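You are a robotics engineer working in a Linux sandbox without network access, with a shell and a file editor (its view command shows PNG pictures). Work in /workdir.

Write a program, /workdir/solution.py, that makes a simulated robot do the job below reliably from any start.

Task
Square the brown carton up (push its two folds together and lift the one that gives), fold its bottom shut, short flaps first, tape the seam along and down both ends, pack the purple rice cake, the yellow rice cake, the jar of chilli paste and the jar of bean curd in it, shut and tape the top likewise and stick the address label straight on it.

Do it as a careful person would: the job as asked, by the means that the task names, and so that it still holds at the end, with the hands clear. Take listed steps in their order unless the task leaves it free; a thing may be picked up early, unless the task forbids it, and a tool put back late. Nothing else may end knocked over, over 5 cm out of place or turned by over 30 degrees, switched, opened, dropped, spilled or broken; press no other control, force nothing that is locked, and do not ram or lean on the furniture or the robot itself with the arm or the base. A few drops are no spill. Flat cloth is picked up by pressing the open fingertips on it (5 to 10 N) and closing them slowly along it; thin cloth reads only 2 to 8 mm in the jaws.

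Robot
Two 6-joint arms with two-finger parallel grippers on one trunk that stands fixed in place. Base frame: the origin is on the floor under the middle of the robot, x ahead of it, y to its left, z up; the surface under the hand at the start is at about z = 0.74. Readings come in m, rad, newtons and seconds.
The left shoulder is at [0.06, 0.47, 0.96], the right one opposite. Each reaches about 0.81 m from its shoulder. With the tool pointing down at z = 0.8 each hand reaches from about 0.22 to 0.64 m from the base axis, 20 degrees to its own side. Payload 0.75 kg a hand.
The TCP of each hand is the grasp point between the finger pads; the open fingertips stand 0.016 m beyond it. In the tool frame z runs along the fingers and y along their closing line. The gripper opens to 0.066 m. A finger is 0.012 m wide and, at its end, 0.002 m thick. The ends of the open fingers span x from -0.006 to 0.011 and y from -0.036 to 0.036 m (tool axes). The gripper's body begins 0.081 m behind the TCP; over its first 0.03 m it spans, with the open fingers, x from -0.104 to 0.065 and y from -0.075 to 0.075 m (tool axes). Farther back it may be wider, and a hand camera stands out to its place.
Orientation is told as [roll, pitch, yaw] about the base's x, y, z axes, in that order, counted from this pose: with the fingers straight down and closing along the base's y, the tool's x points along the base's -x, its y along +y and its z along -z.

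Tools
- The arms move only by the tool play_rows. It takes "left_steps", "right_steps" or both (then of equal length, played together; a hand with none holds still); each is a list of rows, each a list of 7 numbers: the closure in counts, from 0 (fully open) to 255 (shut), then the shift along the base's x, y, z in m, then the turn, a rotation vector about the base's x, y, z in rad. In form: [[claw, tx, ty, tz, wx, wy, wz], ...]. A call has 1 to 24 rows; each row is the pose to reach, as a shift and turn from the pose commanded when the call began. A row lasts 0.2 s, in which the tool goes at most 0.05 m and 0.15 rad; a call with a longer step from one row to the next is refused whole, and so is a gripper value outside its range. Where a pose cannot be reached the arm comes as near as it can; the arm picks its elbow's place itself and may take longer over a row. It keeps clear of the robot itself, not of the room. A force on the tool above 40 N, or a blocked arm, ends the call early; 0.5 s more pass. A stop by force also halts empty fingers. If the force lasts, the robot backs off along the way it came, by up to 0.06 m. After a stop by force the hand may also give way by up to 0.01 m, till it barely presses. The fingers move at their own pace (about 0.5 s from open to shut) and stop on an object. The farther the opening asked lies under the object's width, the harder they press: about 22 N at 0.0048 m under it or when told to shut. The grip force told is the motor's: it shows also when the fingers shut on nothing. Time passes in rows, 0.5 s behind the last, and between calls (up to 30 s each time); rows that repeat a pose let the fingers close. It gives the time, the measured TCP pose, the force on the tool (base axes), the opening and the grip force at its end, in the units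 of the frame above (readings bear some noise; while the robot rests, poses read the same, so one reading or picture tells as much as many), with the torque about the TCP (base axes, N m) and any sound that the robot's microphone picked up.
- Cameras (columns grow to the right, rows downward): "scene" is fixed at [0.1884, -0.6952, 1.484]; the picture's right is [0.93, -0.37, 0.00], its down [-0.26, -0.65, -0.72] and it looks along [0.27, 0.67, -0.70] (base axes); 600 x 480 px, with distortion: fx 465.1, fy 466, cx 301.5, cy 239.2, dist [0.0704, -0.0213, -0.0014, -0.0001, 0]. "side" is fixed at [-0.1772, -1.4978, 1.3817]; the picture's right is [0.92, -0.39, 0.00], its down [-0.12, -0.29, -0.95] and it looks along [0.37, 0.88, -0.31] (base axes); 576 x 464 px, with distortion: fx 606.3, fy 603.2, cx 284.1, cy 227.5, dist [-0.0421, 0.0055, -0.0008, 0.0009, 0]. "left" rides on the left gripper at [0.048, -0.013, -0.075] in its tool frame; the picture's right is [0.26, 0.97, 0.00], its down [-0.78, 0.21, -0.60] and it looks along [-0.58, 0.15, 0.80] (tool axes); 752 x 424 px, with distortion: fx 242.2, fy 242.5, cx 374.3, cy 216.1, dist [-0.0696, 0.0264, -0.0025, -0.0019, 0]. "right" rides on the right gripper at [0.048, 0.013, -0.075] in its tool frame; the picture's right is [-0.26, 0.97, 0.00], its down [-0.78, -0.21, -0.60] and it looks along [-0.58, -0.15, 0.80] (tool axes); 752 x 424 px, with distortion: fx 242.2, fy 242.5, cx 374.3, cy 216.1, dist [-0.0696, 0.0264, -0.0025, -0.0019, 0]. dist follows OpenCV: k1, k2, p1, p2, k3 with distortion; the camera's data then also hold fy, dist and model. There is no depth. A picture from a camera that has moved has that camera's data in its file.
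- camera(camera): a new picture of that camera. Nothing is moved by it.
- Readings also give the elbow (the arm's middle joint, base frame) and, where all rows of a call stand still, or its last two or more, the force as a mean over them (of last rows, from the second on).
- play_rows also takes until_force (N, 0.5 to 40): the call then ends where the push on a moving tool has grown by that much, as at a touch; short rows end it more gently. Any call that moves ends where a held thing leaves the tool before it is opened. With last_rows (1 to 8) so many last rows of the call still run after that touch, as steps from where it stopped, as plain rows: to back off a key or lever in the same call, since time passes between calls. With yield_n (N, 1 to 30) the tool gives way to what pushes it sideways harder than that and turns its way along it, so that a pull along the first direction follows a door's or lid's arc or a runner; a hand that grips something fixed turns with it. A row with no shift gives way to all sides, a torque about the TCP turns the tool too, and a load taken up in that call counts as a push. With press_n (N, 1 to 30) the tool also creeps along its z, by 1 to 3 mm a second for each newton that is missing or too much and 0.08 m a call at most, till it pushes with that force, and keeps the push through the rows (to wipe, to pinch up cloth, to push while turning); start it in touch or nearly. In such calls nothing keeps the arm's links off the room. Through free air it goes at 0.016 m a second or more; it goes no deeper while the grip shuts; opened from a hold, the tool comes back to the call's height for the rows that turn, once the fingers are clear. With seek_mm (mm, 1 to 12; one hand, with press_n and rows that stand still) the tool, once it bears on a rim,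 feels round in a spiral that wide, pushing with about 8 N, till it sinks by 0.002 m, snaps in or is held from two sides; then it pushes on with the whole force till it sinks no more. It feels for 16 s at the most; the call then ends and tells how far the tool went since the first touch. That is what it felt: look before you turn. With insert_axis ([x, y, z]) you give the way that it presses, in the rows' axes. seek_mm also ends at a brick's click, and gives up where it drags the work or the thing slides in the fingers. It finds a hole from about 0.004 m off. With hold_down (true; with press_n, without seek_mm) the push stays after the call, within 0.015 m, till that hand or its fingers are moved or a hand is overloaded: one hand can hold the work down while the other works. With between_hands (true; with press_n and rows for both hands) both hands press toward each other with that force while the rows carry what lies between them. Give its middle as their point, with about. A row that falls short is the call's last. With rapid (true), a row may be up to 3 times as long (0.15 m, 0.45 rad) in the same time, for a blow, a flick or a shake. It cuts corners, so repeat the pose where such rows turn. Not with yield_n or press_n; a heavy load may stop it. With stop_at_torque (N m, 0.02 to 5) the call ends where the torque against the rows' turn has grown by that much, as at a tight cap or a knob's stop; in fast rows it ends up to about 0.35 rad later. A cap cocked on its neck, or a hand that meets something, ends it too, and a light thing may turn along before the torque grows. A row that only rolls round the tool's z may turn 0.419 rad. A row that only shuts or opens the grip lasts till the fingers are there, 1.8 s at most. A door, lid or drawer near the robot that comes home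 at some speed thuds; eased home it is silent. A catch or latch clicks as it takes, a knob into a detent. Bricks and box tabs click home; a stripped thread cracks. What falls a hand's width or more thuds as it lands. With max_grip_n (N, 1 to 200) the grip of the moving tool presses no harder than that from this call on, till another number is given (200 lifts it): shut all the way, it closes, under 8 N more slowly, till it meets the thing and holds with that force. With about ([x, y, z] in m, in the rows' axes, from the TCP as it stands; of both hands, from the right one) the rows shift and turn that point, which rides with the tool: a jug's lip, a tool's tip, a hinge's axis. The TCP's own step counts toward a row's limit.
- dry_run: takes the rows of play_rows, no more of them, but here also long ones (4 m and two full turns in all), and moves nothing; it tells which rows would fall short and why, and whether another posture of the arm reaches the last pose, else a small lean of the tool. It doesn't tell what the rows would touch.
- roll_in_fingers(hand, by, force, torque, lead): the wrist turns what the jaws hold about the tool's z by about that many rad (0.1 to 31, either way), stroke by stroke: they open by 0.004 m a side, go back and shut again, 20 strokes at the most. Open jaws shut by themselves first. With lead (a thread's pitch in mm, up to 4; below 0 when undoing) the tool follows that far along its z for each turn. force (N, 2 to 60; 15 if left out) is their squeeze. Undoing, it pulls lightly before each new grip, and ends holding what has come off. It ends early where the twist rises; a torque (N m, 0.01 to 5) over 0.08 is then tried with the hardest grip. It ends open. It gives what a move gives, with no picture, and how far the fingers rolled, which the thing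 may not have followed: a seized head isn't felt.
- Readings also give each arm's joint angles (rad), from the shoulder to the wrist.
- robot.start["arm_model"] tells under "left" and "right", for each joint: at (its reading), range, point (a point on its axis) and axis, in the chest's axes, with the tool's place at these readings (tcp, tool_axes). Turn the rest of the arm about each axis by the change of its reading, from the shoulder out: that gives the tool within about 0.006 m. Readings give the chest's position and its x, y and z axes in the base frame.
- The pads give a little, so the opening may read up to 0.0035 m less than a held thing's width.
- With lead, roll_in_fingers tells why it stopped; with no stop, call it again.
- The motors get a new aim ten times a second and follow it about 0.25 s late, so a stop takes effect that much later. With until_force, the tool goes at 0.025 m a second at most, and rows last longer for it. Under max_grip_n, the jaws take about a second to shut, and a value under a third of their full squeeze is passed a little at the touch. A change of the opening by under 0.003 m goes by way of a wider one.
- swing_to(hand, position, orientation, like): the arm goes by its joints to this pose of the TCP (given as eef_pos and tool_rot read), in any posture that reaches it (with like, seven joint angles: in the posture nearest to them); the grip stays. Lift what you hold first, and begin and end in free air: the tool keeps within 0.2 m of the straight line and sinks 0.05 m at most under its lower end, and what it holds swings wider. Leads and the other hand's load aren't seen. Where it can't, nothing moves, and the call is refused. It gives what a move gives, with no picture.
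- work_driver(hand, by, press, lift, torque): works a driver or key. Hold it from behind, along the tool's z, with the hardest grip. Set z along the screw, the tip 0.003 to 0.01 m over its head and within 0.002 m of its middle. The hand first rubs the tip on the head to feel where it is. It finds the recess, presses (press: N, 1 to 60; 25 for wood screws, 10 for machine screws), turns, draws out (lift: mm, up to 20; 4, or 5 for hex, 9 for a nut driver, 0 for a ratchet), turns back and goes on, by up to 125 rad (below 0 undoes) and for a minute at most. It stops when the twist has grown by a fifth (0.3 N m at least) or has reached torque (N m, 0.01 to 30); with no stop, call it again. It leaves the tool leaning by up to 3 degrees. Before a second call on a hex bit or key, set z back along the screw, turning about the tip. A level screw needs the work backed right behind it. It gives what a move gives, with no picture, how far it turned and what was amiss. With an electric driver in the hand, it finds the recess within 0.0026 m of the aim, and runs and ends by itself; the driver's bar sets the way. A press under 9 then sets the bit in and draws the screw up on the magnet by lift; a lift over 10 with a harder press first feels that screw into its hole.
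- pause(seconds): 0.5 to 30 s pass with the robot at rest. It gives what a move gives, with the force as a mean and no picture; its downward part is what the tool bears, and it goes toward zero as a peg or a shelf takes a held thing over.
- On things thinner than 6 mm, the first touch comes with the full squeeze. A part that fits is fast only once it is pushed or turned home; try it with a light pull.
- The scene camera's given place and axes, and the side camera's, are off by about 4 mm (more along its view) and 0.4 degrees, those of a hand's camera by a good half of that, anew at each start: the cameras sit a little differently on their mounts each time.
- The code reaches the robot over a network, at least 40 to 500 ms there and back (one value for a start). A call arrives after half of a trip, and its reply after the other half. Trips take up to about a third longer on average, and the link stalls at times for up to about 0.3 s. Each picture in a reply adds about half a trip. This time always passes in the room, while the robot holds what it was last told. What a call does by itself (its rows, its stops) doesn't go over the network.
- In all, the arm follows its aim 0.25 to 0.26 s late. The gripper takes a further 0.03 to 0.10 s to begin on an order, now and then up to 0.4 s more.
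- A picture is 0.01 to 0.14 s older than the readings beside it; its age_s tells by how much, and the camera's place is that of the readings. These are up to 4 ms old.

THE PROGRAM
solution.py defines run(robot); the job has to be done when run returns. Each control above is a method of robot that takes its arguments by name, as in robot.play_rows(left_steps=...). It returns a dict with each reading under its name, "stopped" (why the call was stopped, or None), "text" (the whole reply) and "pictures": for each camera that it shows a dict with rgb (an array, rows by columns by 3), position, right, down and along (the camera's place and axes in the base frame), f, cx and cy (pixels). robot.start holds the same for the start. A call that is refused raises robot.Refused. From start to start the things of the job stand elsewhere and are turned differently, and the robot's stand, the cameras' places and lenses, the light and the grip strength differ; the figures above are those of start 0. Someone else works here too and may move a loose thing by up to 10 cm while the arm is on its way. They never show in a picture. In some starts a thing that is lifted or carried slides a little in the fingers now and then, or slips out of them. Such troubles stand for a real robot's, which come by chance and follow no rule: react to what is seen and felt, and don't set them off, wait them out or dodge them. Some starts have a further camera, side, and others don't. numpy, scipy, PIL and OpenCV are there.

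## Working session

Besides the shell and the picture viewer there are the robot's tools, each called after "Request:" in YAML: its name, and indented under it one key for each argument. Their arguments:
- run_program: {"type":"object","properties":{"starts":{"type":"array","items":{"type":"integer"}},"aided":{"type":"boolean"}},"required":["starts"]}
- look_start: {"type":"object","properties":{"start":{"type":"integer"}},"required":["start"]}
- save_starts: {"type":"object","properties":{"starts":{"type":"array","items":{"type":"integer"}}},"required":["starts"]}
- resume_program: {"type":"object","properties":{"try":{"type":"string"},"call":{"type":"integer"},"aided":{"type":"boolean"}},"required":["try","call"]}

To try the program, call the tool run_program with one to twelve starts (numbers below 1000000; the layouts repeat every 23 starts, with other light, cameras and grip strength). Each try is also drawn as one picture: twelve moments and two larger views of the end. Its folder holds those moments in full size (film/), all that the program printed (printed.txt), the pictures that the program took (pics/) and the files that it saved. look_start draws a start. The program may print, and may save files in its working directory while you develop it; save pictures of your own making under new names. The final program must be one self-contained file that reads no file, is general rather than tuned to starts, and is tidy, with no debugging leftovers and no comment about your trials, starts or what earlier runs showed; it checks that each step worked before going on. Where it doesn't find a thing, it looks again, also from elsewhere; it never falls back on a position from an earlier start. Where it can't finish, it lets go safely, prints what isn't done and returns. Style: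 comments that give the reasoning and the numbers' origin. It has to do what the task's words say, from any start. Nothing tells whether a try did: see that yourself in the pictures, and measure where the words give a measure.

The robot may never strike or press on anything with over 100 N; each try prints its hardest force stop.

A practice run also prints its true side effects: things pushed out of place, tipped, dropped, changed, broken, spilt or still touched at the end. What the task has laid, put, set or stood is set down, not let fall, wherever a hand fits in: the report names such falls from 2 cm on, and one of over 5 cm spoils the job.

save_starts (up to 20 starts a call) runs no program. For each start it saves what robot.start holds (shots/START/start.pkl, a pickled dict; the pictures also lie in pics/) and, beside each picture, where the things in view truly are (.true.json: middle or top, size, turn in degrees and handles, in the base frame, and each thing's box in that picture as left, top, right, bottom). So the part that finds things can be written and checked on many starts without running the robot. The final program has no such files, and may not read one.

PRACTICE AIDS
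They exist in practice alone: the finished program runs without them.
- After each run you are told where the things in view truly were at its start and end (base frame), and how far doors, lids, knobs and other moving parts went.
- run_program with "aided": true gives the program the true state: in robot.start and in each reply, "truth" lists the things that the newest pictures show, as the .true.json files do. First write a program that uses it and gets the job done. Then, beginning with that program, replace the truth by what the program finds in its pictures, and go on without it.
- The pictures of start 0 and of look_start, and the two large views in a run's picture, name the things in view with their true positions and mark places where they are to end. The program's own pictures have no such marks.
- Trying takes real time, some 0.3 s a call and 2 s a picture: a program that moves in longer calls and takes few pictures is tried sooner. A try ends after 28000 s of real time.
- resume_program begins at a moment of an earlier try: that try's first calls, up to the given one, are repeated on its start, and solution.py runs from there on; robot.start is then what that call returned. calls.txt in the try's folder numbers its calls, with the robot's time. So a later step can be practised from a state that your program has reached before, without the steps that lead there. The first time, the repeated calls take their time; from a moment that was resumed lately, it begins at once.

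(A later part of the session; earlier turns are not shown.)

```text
truly, at the start (base frame, m): brown carton middle [0.369, -0.099, 0.742], turned -96.0 degrees; purple rice cake middle [0.296, 0.112, 0.758], turned 103.0 degrees; brown carton inside top [0.319, -0.094, 0.828], turned -96.0 degrees; yellow rice cake middle [0.406, 0.332, 0.758], turned 145.0 degrees; jar of chilli paste middle [0.331, 0.205, 0.769], turned -95.0 degrees; jar of bean curd middle [0.616, 0.048, 0.769], turned 50.0 degrees; address label middle [0.56, 0.173, 0.815], turned -64.0 degrees; brown carton left wall middle [0.372, -0.064, 0.749], turned to 2.0 degrees (shut 90.0, open 0.0); brown carton left bottom flap middle [0.278, -0.055, 0.749], turned to 0.0 degrees (shut 90.0, open 0.0); label feeder middle [0.584, 0.184, 0.777], turned -64.0 degrees; brown carton front bottom flap middle [0.27, -0.089, 0.742], turned to 0.0 degrees (shut 90.0, open 0.0); brown carton left top flap middle [0.467, -0.074, 0.749], turned to 0.0 degrees (shut 90.0, open 0.0); brown carton front top flap middle [0.467, -0.109, 0.742], turned to 0.0 degrees (shut 90.0, open 0.0); brown carton back wall middle [0.352, -0.268, 0.752], turned to 178.0 degrees (shut 90.0, open 0.0); brown carton back bottom flap middle [0.253, -0.258, 0.752], turned to 0.0 degrees (shut 90.0, open 0.0); brown carton right wall middle [0.348, -0.304, 0.745], turned to 2.0 degrees (shut 90.0, open 0.0)
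truly, at the end (base frame, m): brown carton middle [0.311, 0.159, 0.806], turned -150.0 degrees; purple rice cake middle [0.32, 0.364, 0.758], turned 147.0 degrees; brown carton inside top [0.31, 0.16, 0.906], turned -150.0 degrees; yellow rice cake middle [0.406, 0.332, 0.758], turned 145.0 degrees; jar of chilli paste middle [0.331, 0.205, 0.769], turned -95.0 degrees; jar of bean curd middle [0.521, 0.287, 0.769], turned 75.0 degrees; address label middle [0.56, 0.173, 0.815], turned -64.0 degrees; brown carton back bottom flap middle [0.271, 0.136, 1.009], turned to -13.6 degrees (shut 90.0, open 0.0); brown carton back wall middle [0.311, 0.066, 0.953], turned to 105.8 degrees (shut 90.0, open 0.0); brown carton back top flap middle [0.354, -0.009, 0.905], turned to 0.2 degrees (shut 90.0, open 0.0); brown carton right bottom flap middle [0.188, 0.127, 0.927], turned to 32.4 degrees (shut 90.0, open 0.0); brown carton right wall middle [0.205, 0.052, 0.879], turned to 74.2 degrees (shut 90.0, open 0.0); brown carton left bottom flap middle [0.369, 0.242, 0.924], turned to 9.9 degrees (shut 90.0, open 0.0); brown carton right top flap middle [0.246, -0.02, 0.833], turned to -1.3 degrees (shut 90.0, open 0.0); brown carton left wall middle [0.417, 0.173, 0.88], turned to 74.2 degrees (shut 90.0, open 0.0); brown carton left top flap middle [0.458, 0.101, 0.834], turned to 0.0 degrees (shut 90.0, open 0.0)
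truly, parts that move: brown carton left wall turns from 90 (shut) to 0 (open) degrees: 2 at the start, 2 to 135 on the way, 74.2 at the end; brown carton left bottom flap turns from 90 (shut) to 0 (open) degrees: 0 at the start, -2.2 to 28.2 on the way, 9.9 at the end; brown carton front bottom flap turns from 90 (shut) to 0 (open) degrees: 0 at the start, -65.2 to 1.2 on the way, -29.3 at the end; brown carton left top flap turns from 90 (shut) to 0 (open) degrees: 0 at the start, 0 to 0 on the way, 0 at the end; brown carton front top flap turns from 90 (shut) to 0 (open) degrees: 0 at the start, -1.4 to 2.3 on the way, 0.7 at the end; brown carton back wall turns from 90 (shut) to 0 (open) degrees: 178 at the start, 45 to 178 on the way, 105.8 at the end; brown carton back bottom flap turns from 90 (shut) to 0 (open) degrees: 0 at the start, -31.9 to 0.6 on the way, -13.6 at the end; brown carton right wall turns from 90 (shut) to 0 (open) degrees: 2 at the start, 2 to 135 on the way, 74.2 at the end
survey@7 clear@31 square@103 stand@117  334 (fit_carton:316) the carton does not look as it should
 334 carton fit FAILED [  0.388  -0.087 -86.42   14.719   0.829  31.722 -28.953 -10.404] {'name': 'brown carton', 'centre': [0.311, 0.159, 0.806], 'size': [0.24, 0.111, 0.004], 'yaw': -150.0, 'tilt': 29, 'foot_top_z': [0.778, 0.835]} bbf=-14 btf=0 bw=106 lbf=10 ltf=0 lw=74 rbf=32 rtf=-1 rw=74
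 334 FAILED in bottom  fold:151 eyes:363 eyes:316
 351 (fit_carton:316) the carton does not look as it should
 351 carton fit FAILED [  0.388  -0.087 -86.42   14.719   0.829  31.722 -28.953 -10.404] {'name': 'brown carton', 'centre': [0.311, 0.159, 0.806], 'size': [0.24, 0.111, 0.004], 'yaw': -150.0, 'tilt': 29, 'foot_top_z': [0.778, 0.835]} bbf=-14 btf=0 bw=106 lbf=10 ltf=0 lw=74 rbf=32 rtf=-1 rw=74
 351 FAILED in bottom  fold:151 eyes:363 eyes:316
 368 (fit_carton:316) the carton does not look as it should
 368 carton fit FAILED [  0.388  -0.087 -86.42   14.719   0.829  31.722 -28.953 -10.404] {'name': 'brown carton', 'centre': [0.311, 0.159, 0.806], 'size': [0.24, 0.111, 0.004], 'yaw': -150.0, 'tilt': 29, 'foot_top_z': [0.778, 0.835]} bbf=-14 btf=0 bw=106 lbf=10 ltf=0 lw=74 rbf=32 rtf=-1 rw=74
 368 FAILED in bottom  fold:151 eyes:363 eyes:316

start 43: the program ran to its end; ended at 1395 s after 780 calls; force stops 0; side effects: none; picture: runs/088_start43/film.png
truly, at the start (base frame, m): brown carton middle [0.473, 0.013, 0.742], turned -106.0 degrees; purple rice cake middle [0.328, 0.372, 0.758], turned -123.0 degrees; brown carton inside top [0.425, 0.026, 0.828], turned -106.0 degrees; yellow rice cake middle [0.391, 0.237, 0.758], turned 12.0 degrees; jar of chilli paste middle [0.282, 0.232, 0.769], turned 81.0 degrees; jar of bean curd middle [0.538, 0.193, 0.769], turned -71.0 degrees; address label middle [0.484, 0.337, 0.815], turned -96.0 degrees; brown carton front bottom flap middle [0.378, 0.04, 0.742], turned to 0.0 degrees (shut 90.0, open 0.0); brown carton back bottom flap middle [0.332, -0.124, 0.752], turned to 0.0 degrees (shut 90.0, open 0.0); brown carton left bottom flap middle [0.391, 0.072, 0.749], turned to 0.0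 degrees (shut 90.0, open 0.0); brown carton back wall middle [0.427, -0.151, 0.752], turned to 178.0 degrees (shut 90.0, open 0.0); brown carton right bottom flap middle [0.326, -0.159, 0.745], turned to -0.0 degrees (shut 90.0, open 0.0); brown carton left wall middle [0.483, 0.047, 0.749], turned to 2.0 degrees (shut 90.0, open 0.0); brown carton right wall middle [0.418, -0.185, 0.745], turned to 2.0 degrees (shut 90.0, open 0.0); brown carton front top flap middle [0.568, -0.014, 0.742], turned to 0.0 degrees (shut 90.0, open 0.0); brown carton left top flap middle [0.574, 0.021, 0.749], turned to 0.0 degrees (shut 90.0, open 0.0)
truly, at the end (base frame, m): brown carton middle [0.349, -0.088, 0.797], turned 150.0 degrees; purple rice cake middle [0.349, -0.031, 0.764], turned -113.0 degrees; brown carton inside top [0.392, -0.013, 0.748], turned 150.0 degrees; yellow rice cake middle [0.392, 0.038, 0.764], turned -117.0 degrees; jar of chilli paste middle [0.439, -0.091, 0.776], turned 127.0 degrees; jar of bean curd middle [0.485, -0.014, 0.776], turned -51.0 degrees; address label middle [0.484, 0.337, 0.815], turned -96.0 degrees; red tape gun middle [0.64, -0.518, 0.786], turned -12.0 degrees; brown carton right top flap middle [0.324, 0.027, 0.849], turned to 90.0 degrees (shut 90.0, open 0.0); brown carton back top flap middle [0.413, 0.025, 0.853], turned to 90.3 degrees (shut 90.0, open 0.0); brown carton right wall middle [0.287, 0.049, 0.797], turned to 89.6 degrees (shut 90.0, open 0.0); brown carton front top flap middle [0.37, -0.051, 0.853], turned to 90.2 degrees (shut 90.0, open 0.0); brown carton back wall middle [0.435, 0.063, 0.797], turned to 90.4 degrees (shut 90.0, open 0.0); brown carton left top flap middle [0.46, -0.052, 0.849], turned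 to 90.0 degrees (shut 90.0, open 0.0); brown carton right bottom flap middle [0.324, 0.027, 0.745], turned to 89.7 degrees (shut 90.0, open 0.0); brown carton back bottom flap middle [0.413, 0.025, 0.742], turned to 90.0 degrees (shut 90.0, open 0.0)
truly, parts that move: brown carton front bottom flap turns from 90 (shut) to 0 (open) degrees: 0 at the start, -30.8 to 90.5 on the way, 90 at the end; brown carton back bottom flap turns from 90 (shut) to 0 (open) degrees: 0 at the start, -70.2 to 90.7 on the way, 90 at the end; brown carton left bottom flap turns from 90 (shut) to 0 (open) degrees: 0 at the start, -5.3 to 159.1 on the way, 89.7 at the end; brown carton back wall turns from 90 (shut) to 0 (open) degrees: 178 at the start, 45 to 178 on the way, 90.4 at the end; brown carton right bottom flap turns from 90 (shut) to 0 (open) degrees: -0 at the start, -3.6 to 157.1 on the way, 89.7 at the end; brown carton left wall turns from 90 (shut) to 0 (open) degrees: 2 at the start, 2 to 135 on the way, 89.6 at the end; brown carton right wall turns from 90 (shut) to 0 (open) degrees: 2 at the start, 2 to 135 on the way, 89.6 at the end; brown carton front top flap turns from 90 (shut) to 0 (open) degrees: 0 at the start, -54.3 to 90.3 on the way, 90.2 at the end
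d tape gun NOT FOUND [ 0.639 -0.494 -4.   ]
1048 find tape gun NOT FOUND [ 0.639 -0.495 -5.   ]
1056 find tape gun NOT FOUND [ 0.639 -0.501 -7.   ]
1060 find tape gun NOT FOUND None
1064 find tape gun NOT FOUND None
1078 find tape gun NOT FOUND [ 0.639 -0.501 -7.   ]
1080 find tape gun NOT FOUND [ 0.639 -0.501 -7.   ]
1088 find tape gun NOT FOUND [ 0.639 -0.506 -8.   ]
1092 find tape gun NOT FOUND None
1096 find tape gun NOT FOUND None
1110 find tape gun NOT FOUND [ 0.64  -0.507 -8.   ]
1114 find tape gun NOT FOUND [ 0.64  -0.507 -8.   ]
1122 find tape gun NOT FOUND [ 0.64  -0.507 -8.   ]
1126 find tape gun NOT FOUND None
1130 find tape gun NOT FOUND None
1143 find tape gun NOT FOUND [ 0.64  -0.507 -8.   ]
1146 find tape gun NOT FOUND [ 0.64  -0.507 -8.   ]
1154 find tape gun NOT FOUND [ 0.64  -0.507 -8.   ]
1158 find tape gun NOT FOUND None
1162 find tape gun NOT FOUND None
1175 find tape gun NOT FOUND [ 0.64  -0.507 -9.   ]
1175 (take_gun:63) the gun could not be gripped
1175 FAILED in tape2  tape:275 tape:63
1198 find tape gun NOT FOUND [ 0.64  -0.507 -9.   ]
1206 find tape gun NOT FOUND [  0.64  -0.51 -10.  ]
1210 find tape gun NOT FOUND None
1214 find tape gun NOT FOUND None
1228 find tape gun NOT FOUND [  0.64  -0.51 -10.  ]
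1230 find tape gun NOT FOUND [  0.64  -0.51 -10.  ]
1238 find tape gun NOT FOUND [  0.639  -0.515 -11.   ]
1242 find tape gun NOT FOUND None
1247 find tape gun NOT FOUND None
1260 find tape gun NOT FOUND [  0.64   -0.515 -11.   ]
1264 find tape gun NOT FOUND [  0.64   -0.516 -12.   ]
1272 find tape gun NOT FOUND [  0.64   -0.518 -12.   ]
1276 find tape gun NOT FOUND None
1280 find tape gun NOT FOUND None
1294 find tape gun NOT FOUND [  0.64   -0.518 -12.   ]
1296 find tape gun NOT FOUND [  0.64   -0.518 -12.   ]
1305 find tape gun NOT FOUND [  0.64   -0.518 -12.   ]
1309 find tape gun NOT FOUND None
1313 find tape gun NOT FOUND None
1327 find tape gun NOT FOUND [  0.64   -0.518 -12.   ]
1330 find tape gun NOT FOUND [  0.64   -0.518 -12.   ]
1338 find tape gun NOT FOUND [  0.64   -0.518 -12.   ]
1342 find tape gun NOT FOUND None
1346 find tape gun NOT FOUND None
1359 find tape gun NOT FOUND [  0.64   -0.518 -12.   ]
1362 find tape gun NOT FOUND [  0.64   -0.518 -12.   ]
1371 find tape gun NOT FOUND [  0.64   -0.518 -12.   ]
1375 find tape gun NOT FOUND None
1378 find tape gun NOT FOUND None
1392 find tape gun NOT FOUND [  0.64   -0.518 -12.   ]
1392 (take_gun:63) the gun could not be gripped
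1392 FAILED in tape2  tape:275 tape:63

start 48: the program ran to its end; ended at 500 s after 310 calls; force stops 0; side effects: none; picture: runs/088_start48/film.png
truly, at the start (base frame, m): brown carton middle [0.395, -0.072, 0.742], turned -88.0 degrees; purple rice cake middle [0.24, 0.118, 0.758], turned -81.0 degrees; brown carton inside top [0.346, -0.074, 0.828], turned -88.0 degrees; yellow rice cake middle [0.298, 0.314, 0.758], turned -73.0 degrees; jar of chilli paste middle [0.257, 0.216, 0.769], turned 61.0 degrees; jar of bean curd middle [0.562, 0.224, 0.769], turned -27.0 degrees; address label middle [0.411, 0.146, 0.815], turned -73.0 degrees; red tape gun middle [0.474, -0.486, 0.769], turned -4.0 degrees; label feeder middle [0.436, 0.154, 0.777], turned -73.0 degrees; brown carton right wall middle [0.401, -0.277, 0.745], turned to 2.0 degrees (shut 90.0, open 0.0); brown carton right bottom flap middle [0.307, -0.28, 0.745], turned to -0.0 degrees (shut 90.0, open 0.0); brown carton back wall middle [0.4, -0.242, 0.752], turned to 178.0 degrees (shut 90.0, open 0.0); brown carton right top flap middle [0.496, -0.274, 0.745], turned to -0.0 degrees (shut 90.0, open 0.0); brown carton back bottom flap middle [0.302, -0.245, 0.752], turned to 0.0 degrees (shut 90.0, open 0.0); brown carton back top flap middle [0.499, -0.239, 0.752], turned to 0.0 degrees (shut 90.0, open 0.0); brown carton left wall middle [0.394, -0.037, 0.749], turned to 2.0 degrees (shut 90.0, open 0.0)
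truly, at the end (base frame, m): brown carton middle [0.335, -0.133, 0.881], turned -30.0 degrees; purple rice cake middle [0.418, 0.42, 0.758], turned -87.0 degrees; brown carton inside top [0.378, -0.058, 0.931], turned -30.0 degrees; yellow rice cake middle [0.419, 0.321, 0.758], turned -87.0 degrees; jar of chilli paste middle [0.257, 0.216, 0.769], turned 61.0 degrees; jar of bean curd middle [0.562, 0.224, 0.769], turned -27.0 degrees; address label middle [0.397, 0.159, 0.815], turned -82.0 degrees; red tape gun middle [0.476, -0.493, 0.769], turned -7.0 degrees; brown carton left bottom flap middle [0.312, -0.021, 0.931], turned to 92.4 degrees (shut 90.0, open 0.0); brown carton back bottom flap middle [0.41, -0.015, 0.963], turned to 52.8 degrees (shut 90.0, open 0.0); brown carton front bottom flap middle [0.352, -0.103, 0.963], turned to 52.8 degrees (shut 90.0, open 0.0); brown carton left wall middle [0.275, 0.002, 0.881], turned to 87.9 degrees (shut 90.0, open 0.0); brown carton back wall middle [0.427, 0.015, 0.881], turned to 92.1 degrees (shut 90.0, open 0.0); brown carton right bottom flap middle [0.45, -0.097, 0.929], turned to 95.3 degrees (shut 90.0, open 0.0); brown carton left top flap middle [0.275, 0.002, 0.787], turned to 0.1 degrees (shut 90.0, open 0.0); brown carton right wall middle [0.486, -0.12, 0.881], turned to 87.9 degrees (shut 90.0, open 0.0)
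truly, parts that move: brown carton right wall turns from 90 (shut) to 0 (open) degrees: 2 at the start, 2 to 135 on the way, 87.9 at the end; brown carton right bottom flap turns from 90 (shut) to 0 (open) degrees: -0 at the start, -1.7 to 158.4 on the way, 95.3 at the end; brown carton back wall turns from 90 (shut) to 0 (open) degrees: 178 at the start, 45 to 178 on the way, 92.1 at the end; brown carton right top flap turns from 90 (shut) to 0 (open) degrees: -0 at the start, -0 to -0 on the way, 0 at the end; brown carton back bottom flap turns from 90 (shut) to 0 (open) degrees: 0 at the start, -43.5 to 90.4 on the way, 52.8 at the end; brown carton back top flap turns from 90 (shut) to 0 (open) degrees: 0 at the start, -0.1 to 3.8 on the way, -0.1 at the end; brown carton left wall turns from 90 (shut) to 0 (open) degrees: 2 at the start, 2 to 98.3 on the way, 87.9 at the end; brown carton front bottom flap turns from 90 (shut) to 0 (open) degrees: 0 at the start, -55.6 to 90.3 on the way, 52.8 at the end
survey@7   44 route of left short by 13 mm in ['move_aside', 'set_aside']
clear@33   92 (part_the_layers:89) the carton's layers did not part
 134 (part_the_layers:89) the carton's layers did not part
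square@167 stand@181  364 route of right short by 16 mm in ['fold_bottom', 'drag_by_flap']
bottom@264  442 FAILED in tape1 Failed('the right hand cannot reach [ 0.432 -0.508  0.829]') tape:275 tape:42 core:243
 468 FAILED in tape1 Failed('the right hand cannot reach [ 0.437 -0.508  0.839]') tape:275 tape:42 core:243
 498 FAILED in tape1 Failed('the right hand cannot reach [ 0.424 -0.506  0.812]') tape:275 tape:46 core:243

start 53: the program ran to its end; ended at 1158 s after 506 calls; force stops 0; side effects: none; picture: runs/088_start53/film.png
truly, at the start (base frame, m): brown carton middle [0.352, -0.092, 0.742], turned -92.0 degrees; purple rice cake middle [0.267, 0.124, 0.758], turned -99.0 degrees; brown carton inside top [0.303, -0.09, 0.828], turned -92.0 degrees; yellow rice cake middle [0.291, 0.342, 0.758], turned 54.0 degrees; jar of chilli paste middle [0.501, 0.131, 0.769], turned 159.0 degrees; jar of bean curd middle [0.57, 0.014, 0.769], turned -18.0 degrees; address label middle [0.454, 0.284, 0.815], turned -119.0 degrees; brown carton left bottom flap middle [0.258, -0.054, 0.749], turned to 0.0 degrees (shut 90.0, open 0.0); label feeder middle [0.476, 0.271, 0.777], turned -119.0 degrees; brown carton front bottom flap middle [0.253, -0.089, 0.742], turned to 0.0 degrees (shut 90.0, open 0.0); brown carton left wall middle [0.353, -0.057, 0.749], turned to 2.0 degrees (shut 90.0, open 0.0); brown carton back bottom flap middle [0.249, -0.259, 0.752], turned to 0.0 degrees (shut 90.0, open 0.0); brown carton left top flap middle [0.448, -0.059, 0.749], turned to 0.0 degrees (shut 90.0, open 0.0); brown carton back wall middle [0.348, -0.262, 0.752], turned to 178.0 degrees (shut 90.0, open 0.0); brown carton front top flap middle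 [0.451, -0.094, 0.742], turned to 0.0 degrees (shut 90.0, open 0.0); brown carton right bottom flap middle [0.252, -0.294, 0.745], turned to -0.0 degrees (shut 90.0, open 0.0)
truly, at the end (base frame, m): brown carton middle [0.372, -0.074, 0.797], turned 142.0 degrees; purple rice cake middle [0.38, -0.007, 0.765], turned -132.0 degrees; brown carton inside top [0.425, -0.006, 0.748], turned 142.0 degrees; yellow rice cake middle [0.296, 0.46, 0.758], turned 147.0 degrees; jar of chilli paste middle [0.521, 0.414, 0.769], turned 128.0 degrees; jar of bean curd middle [0.294, 0.298, 0.769], turned -72.0 degrees; address label middle [0.454, 0.284, 0.815], turned -119.0 degrees; brown carton front top flap middle [0.358, -0.092, 0.89], turned to -30.7 degrees (shut 90.0, open 0.0); red tape gun middle [0.471, -0.491, 0.769], turned 29.0 degrees; brown carton right top flap middle [0.326, 0.071, 0.892], turned to 0.0 degrees (shut 90.0, open 0.0); label feeder middle [0.476, 0.271, 0.777], turned -119.0 degrees; brown carton left top flap middle [0.519, -0.079, 0.892], turned to 0.0 degrees (shut 90.0, open 0.0); brown carton right wall middle [0.327, 0.071, 0.797], turned to 87.8 degrees (shut 90.0, open 0.0)
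truly, parts that move: brown carton left bottom flap turns from 90 (shut) to 0 (open) degrees: 0 at the start, 0 to 156.5 on the way, 90.8 at the end; brown carton front bottom flap turns from 90 (shut) to 0 (open) degrees: 0 at the start, -63.4 to 90.4 on the way, 90.3 at the end; brown carton left wall turns from 90 (shut) to 0 (open) degrees: 2 at the start, 2 to 97.4 on the way, 87.8 at the end; brown carton back bottom flap turns from 90 (shut) to 0 (open) degrees: 0 at the start, -26.2 to 90.3 on the way, 90 at the end; brown carton left top flap turns from 90 (shut) to 0 (open) degrees: 0 at the start, 0 to 0 on the way, 0 at the end; brown carton back wall turns from 90 (shut) to 0 (open) degrees: 178 at the start, 45 to 178 on the way, 92.2 at the end; brown carton front top flap turns from 90 (shut) to 0 (open) degrees: 0 at the start, -59.6 to 2.9 on the way, -30.7 at the end; brown carton right bottom flap turns from 90 (shut) to 0 (open) degrees: -0 at the start, -0 to 145.4 on the way, 90 at the end
 0.27 -27.72] err -5,11,3 294/0.96
clear@55 square@123 stand@144 bottom@255  579 find tape gun [ 0.48 -0.49 29.46] err 16,11,1 119/0.83
 585 find tape gun [ 0.47 -0.49 30.57] err 9,13,3 129/0.96
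tape1@375 over@388  918 find yellow rice cake NOT FOUND [  0.296   0.46  237.   ]
 926 find yellow rice cake [ 0.28  0.43 59.05] err -14,-27,2 167/1.00
 936 find yellow rice cake NOT FOUND [  0.296   0.46  237.   ]
 942 find yellow rice cake [ 0.28  0.44 58.52] err -20,-25,2 163/1.00
 950 find yellow rice cake NOT FOUND [  0.296   0.46  237.   ]
 956 find yellow rice cake [ 0.28  0.44 58.71] err -20,-24,2 166/1.00
 964 find yellow rice cake NOT FOUND [  0.296   0.46  237.   ]
 971 find yellow rice cake [ 0.28  0.43 58.82] err -20,-26,2 166/1.00
 979 find yellow rice cake NOT FOUND [  0.296   0.46  237.   ]
 986 find yellow rice cake [ 0.28  0.44 58.76] err -20,-24,2 164/1.00
 986 (pick:129) the yellow rice cake could not be gripped
 986 FAILED in pack  pack:43 goods:129
1005 find yellow rice cake NOT FOUND [  0.296   0.46  237.   ]
1012 find yellow rice cake [ 0.28  0.43 58.78] err -20,-26,2 164/1.00
1020 find yellow rice cake NOT FOUND [  0.296   0.46  237.   ]
1026 find yellow rice cake [ 0.28  0.44 58.9 ] err -19,-23,2 166/1.00
1033 find yellow rice cake NOT FOUND [  0.296   0.46  237.   ]
1040 find yellow rice cake [ 0.28  0.44 58.96] err -21,-24,2 164/1.00
1048 find yellow rice cake NOT FOUND [  0.296   0.46  237.   ]
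1054 find yellow rice cake [ 0.28  0.44 58.78] err -20,-23,2 166/1.00
1062 find yellow rice cake NOT FOUND [  0.296   0.46  237.   ]
1069 find yellow rice cake [ 0.28  0.44 58.84] err -19,-25,2 166/1.00
1069 (pick:129) the yellow rice cake could not be gripped
1069 FAILED in pack  pack:43 goods:129
1088 find yellow rice cake NOT FOUND [  0.296   0.46  237.   ]
1095 find yellow rice cake [ 0.28  0.43 58.89] err -20,-25,2 166/1.00
1103 find yellow rice cake NOT FOUND [  0.296   0.46  237.   ]
1110 find yellow rice cake [ 0.28  0.44 58.68] err -20,-24,2 164/1.00
1118 find yellow rice cake NOT FOUND [  0.296   0.46  237.   ]
1124 find yellow rice cake [ 0.28  0.44 58.76] err -20,-25,2 165/1.00
1132 find yellow rice cake NOT FOUND [  0.296   0.46  237.   ]
1139 find yellow rice cake [ 0.28  0.44 58.77] err -20,-25,2 167/1.00
1147 find yellow rice cake NOT FOUND [  0.296   0.46  237.   ]
1154 find yellow rice cake [ 0.28  0.44 58.81] err -21,-23,2 164/1.00
1154 (pick:129) the yellow rice cake could not be gripped
1154 FAILED in pack  pack:43 goods:129

start 41: the program ran to its end; ended at 695 s after 428 calls; force stops 0; side effects: none; picture: runs/088_start41/film.png
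truly, at the start (base frame, m): brown carton middle [0.445, -0.087, 0.742], turned -93.0 degrees; purple rice cake middle [0.39, 0.151, 0.758], turned -66.0 degrees; brown carton inside top [0.396, -0.084, 0.828], turned -93.0 degrees; yellow rice cake middle [0.421, 0.276, 0.758], turned -50.0 degrees; jar of chilli paste middle [0.503, 0.155, 0.769], turned -78.0 degrees; jar of bean curd middle [0.634, 0.094, 0.769], turned 152.0 degrees; address label middle [0.598, 0.243, 0.815], turned -73.0 degrees; brown carton left bottom flap middle [0.352, -0.047, 0.749], turned to 0.0 degrees (shut 90.0, open 0.0); brown carton front bottom flap middle [0.347, -0.082, 0.742], turned to 0.0 degrees (shut 90.0, open 0.0); brown carton left wall middle [0.447, -0.052, 0.749], turned to 2.0 degrees (shut 90.0, open 0.0); brown carton back bottom flap middle [0.338, -0.251, 0.752], turned to 0.0 degrees (shut 90.0, open 0.0); label feeder middle [0.623, 0.251, 0.777], turned -73.0 degrees; brown carton back wall middle [0.437, -0.256, 0.752], turned to 178.0 degrees (shut 90.0, open 0.0); brown carton right bottom flap middle [0.34, -0.287, 0.745], turned to -0.0 degrees (shut 90.0, open 0.0); brown carton left top flap middle [0.542, -0.056, 0.749], turned to 0.0 degrees (shut 90.0, open 0.0); brown carton right wall middle [0.435, -0.292, 0.745], turned to 2.0 degrees (shut 90.0, open 0.0)
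truly, at the end (base frame, m): brown carton middle [0.332, -0.121, 0.881], turned -35.0 degrees; purple rice cake middle [0.363, 0.383, 0.758], turned -59.0 degrees; brown carton inside top [0.382, -0.05, 0.931], turned -35.0 degrees; yellow rice cake middle [0.421, 0.276, 0.758], turned -50.0 degrees; jar of chilli paste middle [0.503, 0.155, 0.769], turned -78.0 degrees; jar of bean curd middle [0.634, 0.094, 0.769], turned 152.0 degrees; address label middle [0.598, 0.243, 0.815], turned -73.0 degrees; brown carton front bottom flap middle [0.352, -0.092, 0.963], turned to 53.5 degrees (shut 90.0, open 0.0); brown carton left bottom flap middle [0.319, -0.007, 0.93], turned to 94.7 degrees (shut 90.0, open 0.0); brown carton back bottom flap middle [0.417, -0.011, 0.963], turned to 53.4 degrees (shut 90.0, open 0.0); brown carton left wall middle [0.285, 0.019, 0.881], turned to 87.7 degrees (shut 90.0, open 0.0); brown carton right bottom flap middle [0.45, -0.096, 0.932], turned to 91.1 degrees (shut 90.0, open 0.0); brown carton back wall middle [0.437, 0.017, 0.881], turned to 92.3 degrees (shut 90.0, open 0.0); brown carton right wall middle [0.484, -0.122, 0.881], turned to 87.7 degrees (shut 90.0, open 0.0); brown carton left top flap middle [0.285, 0.019, 0.787], turned to 0.0 degrees (shut 90.0, open 0.0); brown carton front top flap middle [0.333, -0.119, 0.783], turned to 2.3 degrees (shut 90.0, open 0.0)
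truly, parts that move: brown carton left bottom flap turns from 90 (shut) to 0 (open) degrees: 0 at the start, 0 to 157.2 on the way, 94.7 at the end; brown carton front bottom flap turns from 90 (shut) to 0 (open) degrees: 0 at the start, -61.7 to 90.4 on the way, 53.5 at the end; brown carton left wall turns from 90 (shut) to 0 (open) degrees: 2 at the start, 2 to 135 on the way, 87.7 at the end; brown carton back bottom flap turns from 90 (shut) to 0 (open) degrees: 0 at the start, -29.8 to 90.3 on the way, 53.4 at the end; brown carton back wall turns from 90 (shut) to 0 (open) degrees: 178 at the start, 45 to 178 on the way, 92.3 at the end; brown carton right bottom flap turns from 90 (shut) to 0 (open) degrees: -0 at the start, -0.1 to 150.1 on the way, 91.1 at the end; brown carton left top flap turns from 90 (shut) to 0 (open) degrees: 0 at the start, 0 to 0 on the way, 0 at the end; brown carton right wall turns from 90 (shut) to 0 (open) degrees: 2 at the start, 2 to 135 on the way, 87.7 at the end
survey@7 clear@18   72 (part_the_layers:89) the carton's layers did not part
 101 (part_the_layers:89) the carton's layers did not part
 145 (part_the_layers:89) the carton's layers did not part
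 188 (part_the_layers:89) the carton's layers did not part
square@228 stand@249 bottom@333  526 find tape gun [ 0.49 -0.49 31.35] err 14,4,0 120/0.84
 554 ! take_gun:59 stopped in row 15 (right hand): the held thing left the tool; the commanded pose is now the measured one
 554 (take_gun:59) the right hand lost what it held
 554 FAILED in tape1  tape:275 tape:59
 627 (way_up_from:24) the gun lies out of reach
 627 FAILED in tape1  tape:275 tape:36 tape:24
 691 (way_up_from:24) the gun lies out of reach
 691 FAILED in tape1  tape:275 tape:36 tape:24

start 42: the program ran to its end; ended at 1151 s after 672 calls; force stops 0; side effects: none; picture: runs/088_start42/film.png
truly, at the start (base frame, m): brown carton middle [0.416, -0.063, 0.742], turned -77.0 degrees; purple rice cake middle [0.325, 0.167, 0.758], turned -92.0 degrees; brown carton inside top [0.367, -0.074, 0.828], turned -77.0 degrees; yellow rice cake middle [0.271, 0.307, 0.758], turned 20.0 degrees; jar of chilli paste middle [0.444, 0.295, 0.769], turned -12.0 degrees; jar of bean curd middle [0.637, 0.161, 0.769], turned 81.0 degrees; address label middle [0.567, 0.285, 0.815], turned -90.0 degrees; brown carton left bottom flap middle [0.315, -0.05, 0.749], turned to 0.0 degrees (shut 90.0, open 0.0); brown carton front bottom flap middle [0.319, -0.085, 0.742], turned to 0.0 degrees (shut 90.0, open 0.0); label feeder middle [0.593, 0.285, 0.777], turned -90.0 degrees; brown carton left wall middle [0.408, -0.029, 0.749], turned to 2.0 degrees (shut 90.0, open 0.0); brown carton back bottom flap middle [0.357, -0.25, 0.752], turned to 0.0 degrees (shut 90.0, open 0.0); brown carton left top flap middle [0.501, -0.008, 0.749], turned to 0.0 degrees (shut 90.0, open 0.0); brown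 carton back wall middle [0.453, -0.229, 0.752], turned to 178.0 degrees (shut 90.0, open 0.0); brown carton front top flap middle [0.512, -0.041, 0.742], turned to 0.0 degrees (shut 90.0, open 0.0); brown carton right bottom flap middle [0.369, -0.284, 0.745], turned to -0.0 degrees (shut 90.0, open 0.0)
truly, at the end (base frame, m): brown carton middle [0.348, -0.094, 0.797], turned 149.0 degrees; purple rice cake middle [0.335, -0.04, 0.765], turned 59.0 degrees; brown carton inside top [0.393, -0.019, 0.748], turned 149.0 degrees; yellow rice cake middle [0.386, 0.028, 0.764], turned 59.0 degrees; jar of chilli paste middle [0.435, -0.097, 0.776], turned -29.0 degrees; jar of bean curd middle [0.478, -0.019, 0.776], turned 45.0 degrees; address label middle [0.417, 0.015, 0.856], turned -120.0 degrees; red tape gun middle [0.445, -0.462, 0.769], turned 11.0 degrees; brown carton front top flap middle [0.37, -0.057, 0.853], turned to 90.2 degrees (shut 90.0, open 0.0); label feeder middle [0.593, 0.285, 0.777], turned -90.0 degrees; brown carton left top flap middle [0.46, -0.06, 0.849], turned to 90.0 degrees (shut 90.0, open 0.0); brown carton right top flap middle [0.325, 0.022, 0.849], turned to 90.0 degrees (shut 90.0, open 0.0)
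truly, parts that move: brown carton left bottom flap turns from 90 (shut) to 0 (open) degrees: 0 at the start, 0 to 154 on the way, 89.7 at the end; brown carton front bottom flap turns from 90 (shut) to 0 (open) degrees: 0 at the start, -59.2 to 90.3 on the way, 90 at the end; brown carton left wall turns from 90 (shut) to 0 (open) degrees: 2 at the start, 2 to 135 on the way, 89.5 at the end; brown carton back bottom flap turns from 90 (shut) to 0 (open) degrees: 0 at the start, -28.8 to 90.3 on the way, 90 at the end; brown carton left top flap turns from 90 (shut) to 0 (open) degrees: 0 at the start, 0 to 115.3 on the way, 90 at the end; brown carton back wall turns from 90 (shut) to 0 (open) degrees: 178 at the start, 45 to 178 on the way, 90.5 at the end; brown carton front top flap turns from 90 (shut) to 0 (open) degrees: 0 at the start, -52.3 to 90.3 on the way, 90.2 at the end; brown carton right bottom flap turns from 90 (shut) to 0 (open) degrees: -0 at the start, -0 to 152.2 on the way, 89.7 at the end
survey@7 clear@30 square@127 stand@148 bottom@251  449 find tape gun [ 0.45 -0.47  7.81] err 14,-7,-2 135/0.88
 451 find tape gun [ 0.45 -0.47  8.4 ] err 15,-3,-2 96/0.79
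tape1@381 over@404 pack@474 top@502  903 find tape gun [ 0.46 -0.47  8.92] err 15,-10,-1 121/0.90
 905 find tape gun [ 0.46 -0.47  9.28] err 14,-4,-1 98/0.82
 908 find tape gun [ 0.46 -0.47  9.31] err 12,-3,-1 114/0.94
tape2@632 1114 label ('6,0,8', array([-1.,  2., -7., -6.])) true ('25,42,67', 90, 35)
1147 label ('4,5', array([1.])) true ('3,44,1', -89, 0)
label@672

start 45: the program ran to its end; ended at 1190 s after 652 calls; force stops 0; side effects: none; picture: runs/088_start45/film.png
truly, at the start (base frame, m): brown carton middle [0.424, -0.07, 0.742], turned -76.0 degrees; purple rice cake middle [0.327, 0.154, 0.758], turned -82.0 degrees; brown carton inside top [0.376, -0.082, 0.828], turned -76.0 degrees; yellow rice cake middle [0.345, 0.318, 0.758], turned -163.0 degrees; jar of chilli paste middle [0.239, 0.347, 0.769], turned 41.0 degrees; jar of bean curd middle [0.541, 0.117, 0.769], turned -87.0 degrees; address label middle [0.523, 0.23, 0.815], turned -91.0 degrees; label feeder middle [0.549, 0.229, 0.777], turned -91.0 degrees; brown carton left bottom flap middle [0.324, -0.059, 0.749], turned to 0.0 degrees (shut 90.0, open 0.0); brown carton front bottom flap middle [0.328, -0.094, 0.742], turned to 0.0 degrees (shut 90.0, open 0.0); brown carton left wall middle [0.416, -0.036, 0.749], turned to 2.0 degrees (shut 90.0, open 0.0); brown carton back bottom flap middle [0.37, -0.259, 0.752], turned to 0.0 degrees (shut 90.0, open 0.0); brown carton left top flap middle [0.508, -0.012, 0.749], turned to 0.0 degrees (shut 90.0, open 0.0); brown carton back wall middle [0.466, -0.234, 0.752], turned to 178.0 degrees (shut 90.0, open 0.0); brown carton front top flap middle [0.52, -0.045, 0.742], turned to 0.0 degrees (shut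 90.0, open 0.0); brown carton right bottom flap middle [0.383, -0.292, 0.745], turned to -0.0 degrees (shut 90.0, open 0.0)
truly, at the end (base frame, m): brown carton middle [0.366, -0.097, 0.797], turned 154.0 degrees; purple rice cake middle [0.349, -0.049, 0.765], turned -115.0 degrees; brown carton inside top [0.404, -0.019, 0.748], turned 154.0 degrees; yellow rice cake middle [0.389, 0.022, 0.765], turned -113.0 degrees; jar of chilli paste middle [0.45, -0.088, 0.776], turned 139.0 degrees; jar of bean curd middle [0.489, -0.016, 0.776], turned -79.0 degrees; address label middle [0.427, 0.007, 0.855], turned -114.0 degrees; red tape gun middle [0.455, -0.484, 0.769], turned 13.0 degrees; brown carton front top flap middle [0.385, -0.058, 0.853], turned to 90.1 degrees (shut 90.0, open 0.0); label feeder middle [0.55, 0.229, 0.777], turned -91.0 degrees; brown carton right top flap middle [0.333, 0.016, 0.849], turned to 90.0 degrees (shut 90.0, open 0.0)
truly, parts that move: brown carton left bottom flap turns from 90 (shut) to 0 (open) degrees: 0 at the start, -0.6 to 152.4 on the way, 89.7 at the end; brown carton front bottom flap turns from 90 (shut) to 0 (open) degrees: 0 at the start, -57.9 to 90.3 on the way, 90 at the end; brown carton left wall turns from 90 (shut) to 0 (open) degrees: 2 at the start, 2 to 135 on the way, 89.4 at the end; brown carton back bottom flap turns from 90 (shut) to 0 (open) degrees: 0 at the start, -32.7 to 90.3 on the way, 90 at the end; brown carton left top flap turns from 90 (shut) to 0 (open) degrees: 0 at the start, -1.2 to 106.2 on the way, 90 at the end; brown carton back wall turns from 90 (shut) to 0 (open) degrees: 178 at the start, 45 to 178 on the way, 90.6 at the end; brown carton front top flap turns from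 90 (shut) to 0 (open) degrees: 0 at the start, -51 to 90.3 on the way, 90.1 at the end; brown carton right bottom flap turns from 90 (shut) to 0 (open) degrees: -0 at the start, -1.9 to 150.7 on the way, 89.7 at the end
survey@7   41 find jar of bean curd [0.58 0.11 3.93] err -13,-3,0 68/1.00
clear@34 square@110 stand@130  352 route of right short by 16 mm in ['fold_bottom', 'drag_by_flap']
bottom@217  415 find tape gun [ 0.46 -0.48 13.1 ] err 14,4,2 127/0.86
 418 find tape gun [ 0.45 -0.48 13.72] err 11,7,3 105/0.77
 421 find tape gun [ 0.45 -0.48 13.51] err 9,9,3 137/0.98
tape1@357 over@373 pack@445 top@472  908 find tape gun [ 0.47 -0.48 14.23] err 14,3,2 127/0.85
 911 find tape gun [ 0.47 -0.48 14.95] err 12,8,3 106/0.79
 915 find tape gun [ 0.46 -0.47 15.11] err 9,9,3 140/0.99
tape2@610 1146 label ('2,-1,4', array([ 6.,  3., -7.,  2.])) true ('22,41,60', -80, 37)
1150 label ('5,0,7', array([ 2., -2., -5., -4.])) true ('26,37,63', -86, 37)
1184 label ('9,-2', array([2.])) true ('9,35,0', -88, 0)
label@652

start 49: the program ran to its end; ended at 720 s after 456 calls; force stops 0; side effects: none; picture: runs/088_start49/film.png
truly, at the start (base frame, m): brown carton middle [0.46, -0.015, 0.742], turned -90.0 degrees; purple rice cake middle [0.385, 0.185, 0.758], turned -87.0 degrees; brown carton inside top [0.41, -0.015, 0.828], turned -90.0 degrees; yellow rice cake middle [0.373, 0.288, 0.758], turned 73.0 degrees; jar of chilli paste middle [0.515, 0.172, 0.769], turned -90.0 degrees; jar of bean curd middle [0.663, 0.153, 0.769], turned -59.0 degrees; address label middle [0.565, 0.285, 0.815], turned -90.0 degrees; label feeder middle [0.591, 0.285, 0.777], turned -90.0 degrees; brown carton left bottom flap middle [0.365, 0.02, 0.749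], turned to 0.0 degrees (shut 90.0, open 0.0); brown carton front bottom flap middle [0.361, -0.015, 0.742], turned to 0.0 degrees (shut 90.0, open 0.0); brown carton back bottom flap middle [0.361, -0.185, 0.752], turned to 0.0 degrees (shut 90.0, open 0.0); brown carton left wall middle [0.46, 0.02, 0.749], turned to 2.0 degrees (shut 90.0, open 0.0); brown carton right bottom flap middle [0.365, -0.22, 0.745], turned to -0.0 degrees (shut 90.0, open 0.0); brown carton back wall middle [0.46, -0.185, 0.752], turned to 178.0 degrees (shut 90.0, open 0.0); brown carton right wall middle [0.46, -0.22, 0.745], turned to 2.0 degrees (shut 90.0, open 0.0); brown carton left top flap middle [0.555, 0.02, 0.749], turned to 0.0 degrees (shut 90.0, open 0.0)
truly, at the end (base frame, m): brown carton middle [0.362, -0.098, 0.797], turned 148.0 degrees; purple rice cake middle [0.418, 0.329, 0.758], turned -123.0 degrees; brown carton inside top [0.408, -0.024, 0.748], turned 148.0 degrees; yellow rice cake middle [0.372, 0.285, 0.758], turned 68.0 degrees; jar of chilli paste middle [0.387, 0.453, 0.769], turned -142.0 degrees; jar of bean curd middle [0.663, 0.153, 0.769], turned -59.0 degrees; address label middle [0.565, 0.285, 0.815], turned -90.0 degrees; brown carton right top flap middle [0.302, 0.042, 0.892], turned to 0.1 degrees (shut 90.0, open 0.0); brown carton back top flap middle [0.458, 0.07, 0.891], turned to -27.1 degrees (shut 90.0, open 0.0); brown carton front top flap middle [0.352, -0.114, 0.892], turned to -26.0 degrees (shut 90.0, open 0.0); brown carton right wall middle [0.302, 0.042, 0.797], turned to 87.7 degrees (shut 90.0, open 0.0); label feeder middle [0.591, 0.285, 0.777], turned -90.0 degrees; red tape gun middle [0.486, -0.422, 0.769], turned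 11.0 degrees; brown carton back wall middle [0.448, 0.053, 0.797], turned to 92.3 degrees (shut 90.0, open 0.0); brown carton left top flap middle [0.509, -0.086, 0.892], turned to -0.0 degrees (shut 90.0, open 0.0); brown carton right bottom flap middle [0.339, 0.021, 0.746], turned to 90.2 degrees (shut 90.0, open 0.0)
truly, parts that move: brown carton left bottom flap turns from 90 (shut) to 0 (open) degrees: 0 at the start, -7.1 to 157.7 on the way, 91.9 at the end; brown carton front bottom flap turns from 90 (shut) to 0 (open) degrees: 0 at the start, -63.1 to 90.4 on the way, 90.3 at the end; brown carton back bottom flap turns from 90 (shut) to 0 (open) degrees: 0 at the start, -27.6 to 90.4 on the way, 90.1 at the end; brown carton left wall turns from 90 (shut) to 0 (open) degrees: 2 at the start, 2 to 135 on the way, 87.7 at the end; brown carton right bottom flap turns from 90 (shut) to 0 (open) degrees: -0 at the start, -5.3 to 151.4 on the way, 90.2 at the end; brown carton back wall turns from 90 (shut) to 0 (open) degrees: 178 at the start, 45 to 178 on the way, 92.3 at the end; brown carton right wall turns from 90 (shut) to 0 (open) degrees: 2 at the start, 2 to 135 on the way, 87.7 at the end; brown carton left top flap turns from 90 (shut) to 0 (open) degrees: 0 at the start, 0 to 0 on the way, -0 at the end
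survey@7   29 ! set_aside:154 stopped in row 16 (left hand): the held thing left the tool; the commanded pose is now the measured one
  29 (set_aside:154) the left hand lost what it held
  29 FAILED in clear  goods:176 goods:164 goods:154
clear@33 square@119 stand@135 bottom@228  395 find tape gun [ 0.48 -0.41 13.43] err 2,19,3 109/0.78
 397 find tape gun [ 0.48 -0.4  13.67] err 2,24,4 98/0.74
 402 find tape gun [ 0.48 -0.4  13.61] err 1,22,4 136/0.96
tape1@352 over@381  680 (pick:129) the purple rice cake could not be gripped
 680 FAILED in pack  pack:43 goods:129
 699 (pick:129) the purple rice cake could not be gripped
 699 FAILED in pack  pack:42 goods:164 goods:129
 718 (pick:129) the purple rice cake could not be gripped
 718 FAILED in pack  pack:42 goods:164 goods:129

start 50: the program ran to its end; ended at 1597 s after 820 calls; force stops 0; side effects: none; picture: runs/088_start50/film.png
truly, at the start (base frame, m): brown carton middle [0.315, -0.032, 0.742], turned -79.0 degrees; purple rice cake middle [0.32, 0.196, 0.758], turned -88.0 degrees; brown carton inside top [0.266, -0.041, 0.828], turned -79.0 degrees; yellow rice cake middle [0.268, 0.28, 0.758], turned -94.0 degrees; jar of chilli paste middle [0.431, 0.214, 0.769], turned -72.0 degrees; jar of bean curd middle [0.321, 0.364, 0.769], turned 152.0 degrees; address label middle [0.472, 0.325, 0.815], turned -90.0 degrees; brown carton left wall middle [0.308, 0.003, 0.749], turned to 2.0 degrees (shut 90.0, open 0.0); brown carton left top flap middle [0.402, 0.021, 0.749], turned to 0.0 degrees (shut 90.0, open 0.0); brown carton front top flap middle [0.412, -0.013, 0.742], turned to 0.0 degrees (shut 90.0, open 0.0); brown carton left bottom flap middle [0.215, -0.015,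 0.749], turned to 0.0 degrees (shut 90.0, open 0.0); label feeder middle [0.498, 0.325, 0.777], turned -90.0 degrees; brown carton front bottom flap middle [0.218, -0.051, 0.742], turned to 0.0 degrees (shut 90.0, open 0.0); brown carton back wall middle [0.348, -0.198, 0.752], turned to 178.0 degrees (shut 90.0, open 0.0); brown carton back top flap middle [0.445, -0.179, 0.752], turned to 0.0 degrees (shut 90.0, open 0.0); brown carton right wall middle [0.354, -0.233, 0.745], turned to 2.0 degrees (shut 90.0, open 0.0)
truly, at the end (base frame, m): brown carton middle [0.344, -0.086, 0.797], turned 146.0 degrees; purple rice cake middle [0.334, -0.026, 0.765], turned -123.0 degrees; brown carton inside top [0.393, -0.014, 0.748], turned 146.0 degrees; yellow rice cake middle [0.389, 0.032, 0.764], turned -126.0 degrees; jar of chilli paste middle [0.429, -0.095, 0.776], turned -150.0 degrees; jar of bean curd middle [0.47, -0.02, 0.776], turned -143.0 degrees; address label middle [0.415, 0.018, 0.855], turned -123.0 degrees; red tape gun middle [0.45, -0.415, 0.769], turned 26.0 degrees; label feeder middle [0.499, 0.325, 0.777], turned -89.0 degrees; brown carton front top flap middle [0.369, -0.05, 0.853], turned to 90.2 degrees (shut 90.0, open 0.0); brown carton right top flap middle [0.327, 0.031, 0.849], turned to 90.0 degrees (shut 90.0, open 0.0); brown carton left top flap middle [0.457, -0.058, 0.849], turned to 90.0 degrees (shut 90.0, open 0.0); brown carton right wall middle [0.291, 0.055, 0.797], turned to 89.1 degrees (shut 90.0, open 0.0)
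truly, parts that move: brown carton left wall turns from 90 (shut) to 0 (open) degrees: 2 at the start, 2 to 135 on the way, 89.1 at the end; brown carton left top flap turns from 90 (shut) to 0 (open) degrees: 0 at the start, 0 to 119.8 on the way, 90 at the end; brown carton front top flap turns from 90 (shut) to 0 (open) degrees: 0 at the start, -52.6 to 90.3 on the way, 90.2 at the end; brown carton left bottom flap turns from 90 (shut) to 0 (open) degrees: 0 at the start, -0.4 to 150.4 on the way, 89.7 at the end; brown carton front bottom flap turns from 90 (shut) to 0 (open) degrees: 0 at the start, -54.4 to 90.4 on the way, 90 at the end; brown carton back wall turns from 90 (shut) to 0 (open) degrees: 178 at the start, 45 to 178 on the way, 90.9 at the end; brown carton back top flap turns from 90 (shut) to 0 (open) degrees: 0 at the start, -54.4 to 90.3 on the way, 90.1 at the end; brown carton right wall turns from 90 (shut) to 0 (open) degrees: 2 at the start, 2 to 135 on the way, 89.1 at the end
survey@7   67 find yellow rice cake NOT FOUND [ 0.268  0.28  -4.   ]
  76 find yellow rice cake [0.25 0.29 1.68] err -18,6,6 224/0.94
clear@46 square@117 stand@139  283 route of right short by 18 mm in ['spread_long_flaps', 'drag_by_flap']
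 408 route of right short by 14 mm in ['fold_bottom', 'drag_by_flap']
bottom@224  475 find tape gun [ 0.44 -0.44 21.76] err 6,-22,-3 121/0.81
 478 find tape gun [ 0.45 -0.43 22.34] err 8,-19,-3 107/0.80
 485 find tape gun [ 0.45 -0.43 22.64] err 6,-18,-2 135/0.97
tape1@359 over@383 pack@452 top@479 1014 find tape gun [ 0.46 -0.44 23.25] err 12,-24,-3 129/0.91
1017 find tape gun [ 0.46 -0.43 23.86] err 9,-19,-2 104/0.81
1022 find tape gun [ 0.46 -0.43 24.09] err 7,-18,-2 135/0.97
1245 bare ['122,-30']
1245 (tape_shut:279) the tape leaves a part of the seam bare
1245 FAILED in tape2  tape:279
1273 find tape gun [ 0.46 -0.44 24.31] err 12,-23,-2 132/0.89
1276 find tape gun [ 0.46 -0.44 23.14] err 10,-20,-3 104/0.80
1283 find tape gun [ 0.46 -0.43 24.32] err 7,-18,-2 136/0.96
tape2@761 1535 label ('-3,-3,2', array([-7.,  2., -3., -8.])) true ('16,29,62', 85, 36)
1542 label ('2,2,-5', array([ -8.,   5., -21.,  -9.])) true ('17,32,57', -89, 36)
1550 label ('-4,-10,-3', array([ 8., -4., -1., -7.])) true ('15,32,56', -81, 37)
1590 label ('0,3', array([1.])) true ('1,41,0', -89, 0)
label@820

start 51: the program ran to its end; ended at 692 s after 394 calls; force stops 0; side effects: none; picture: runs/088_start51/film.png
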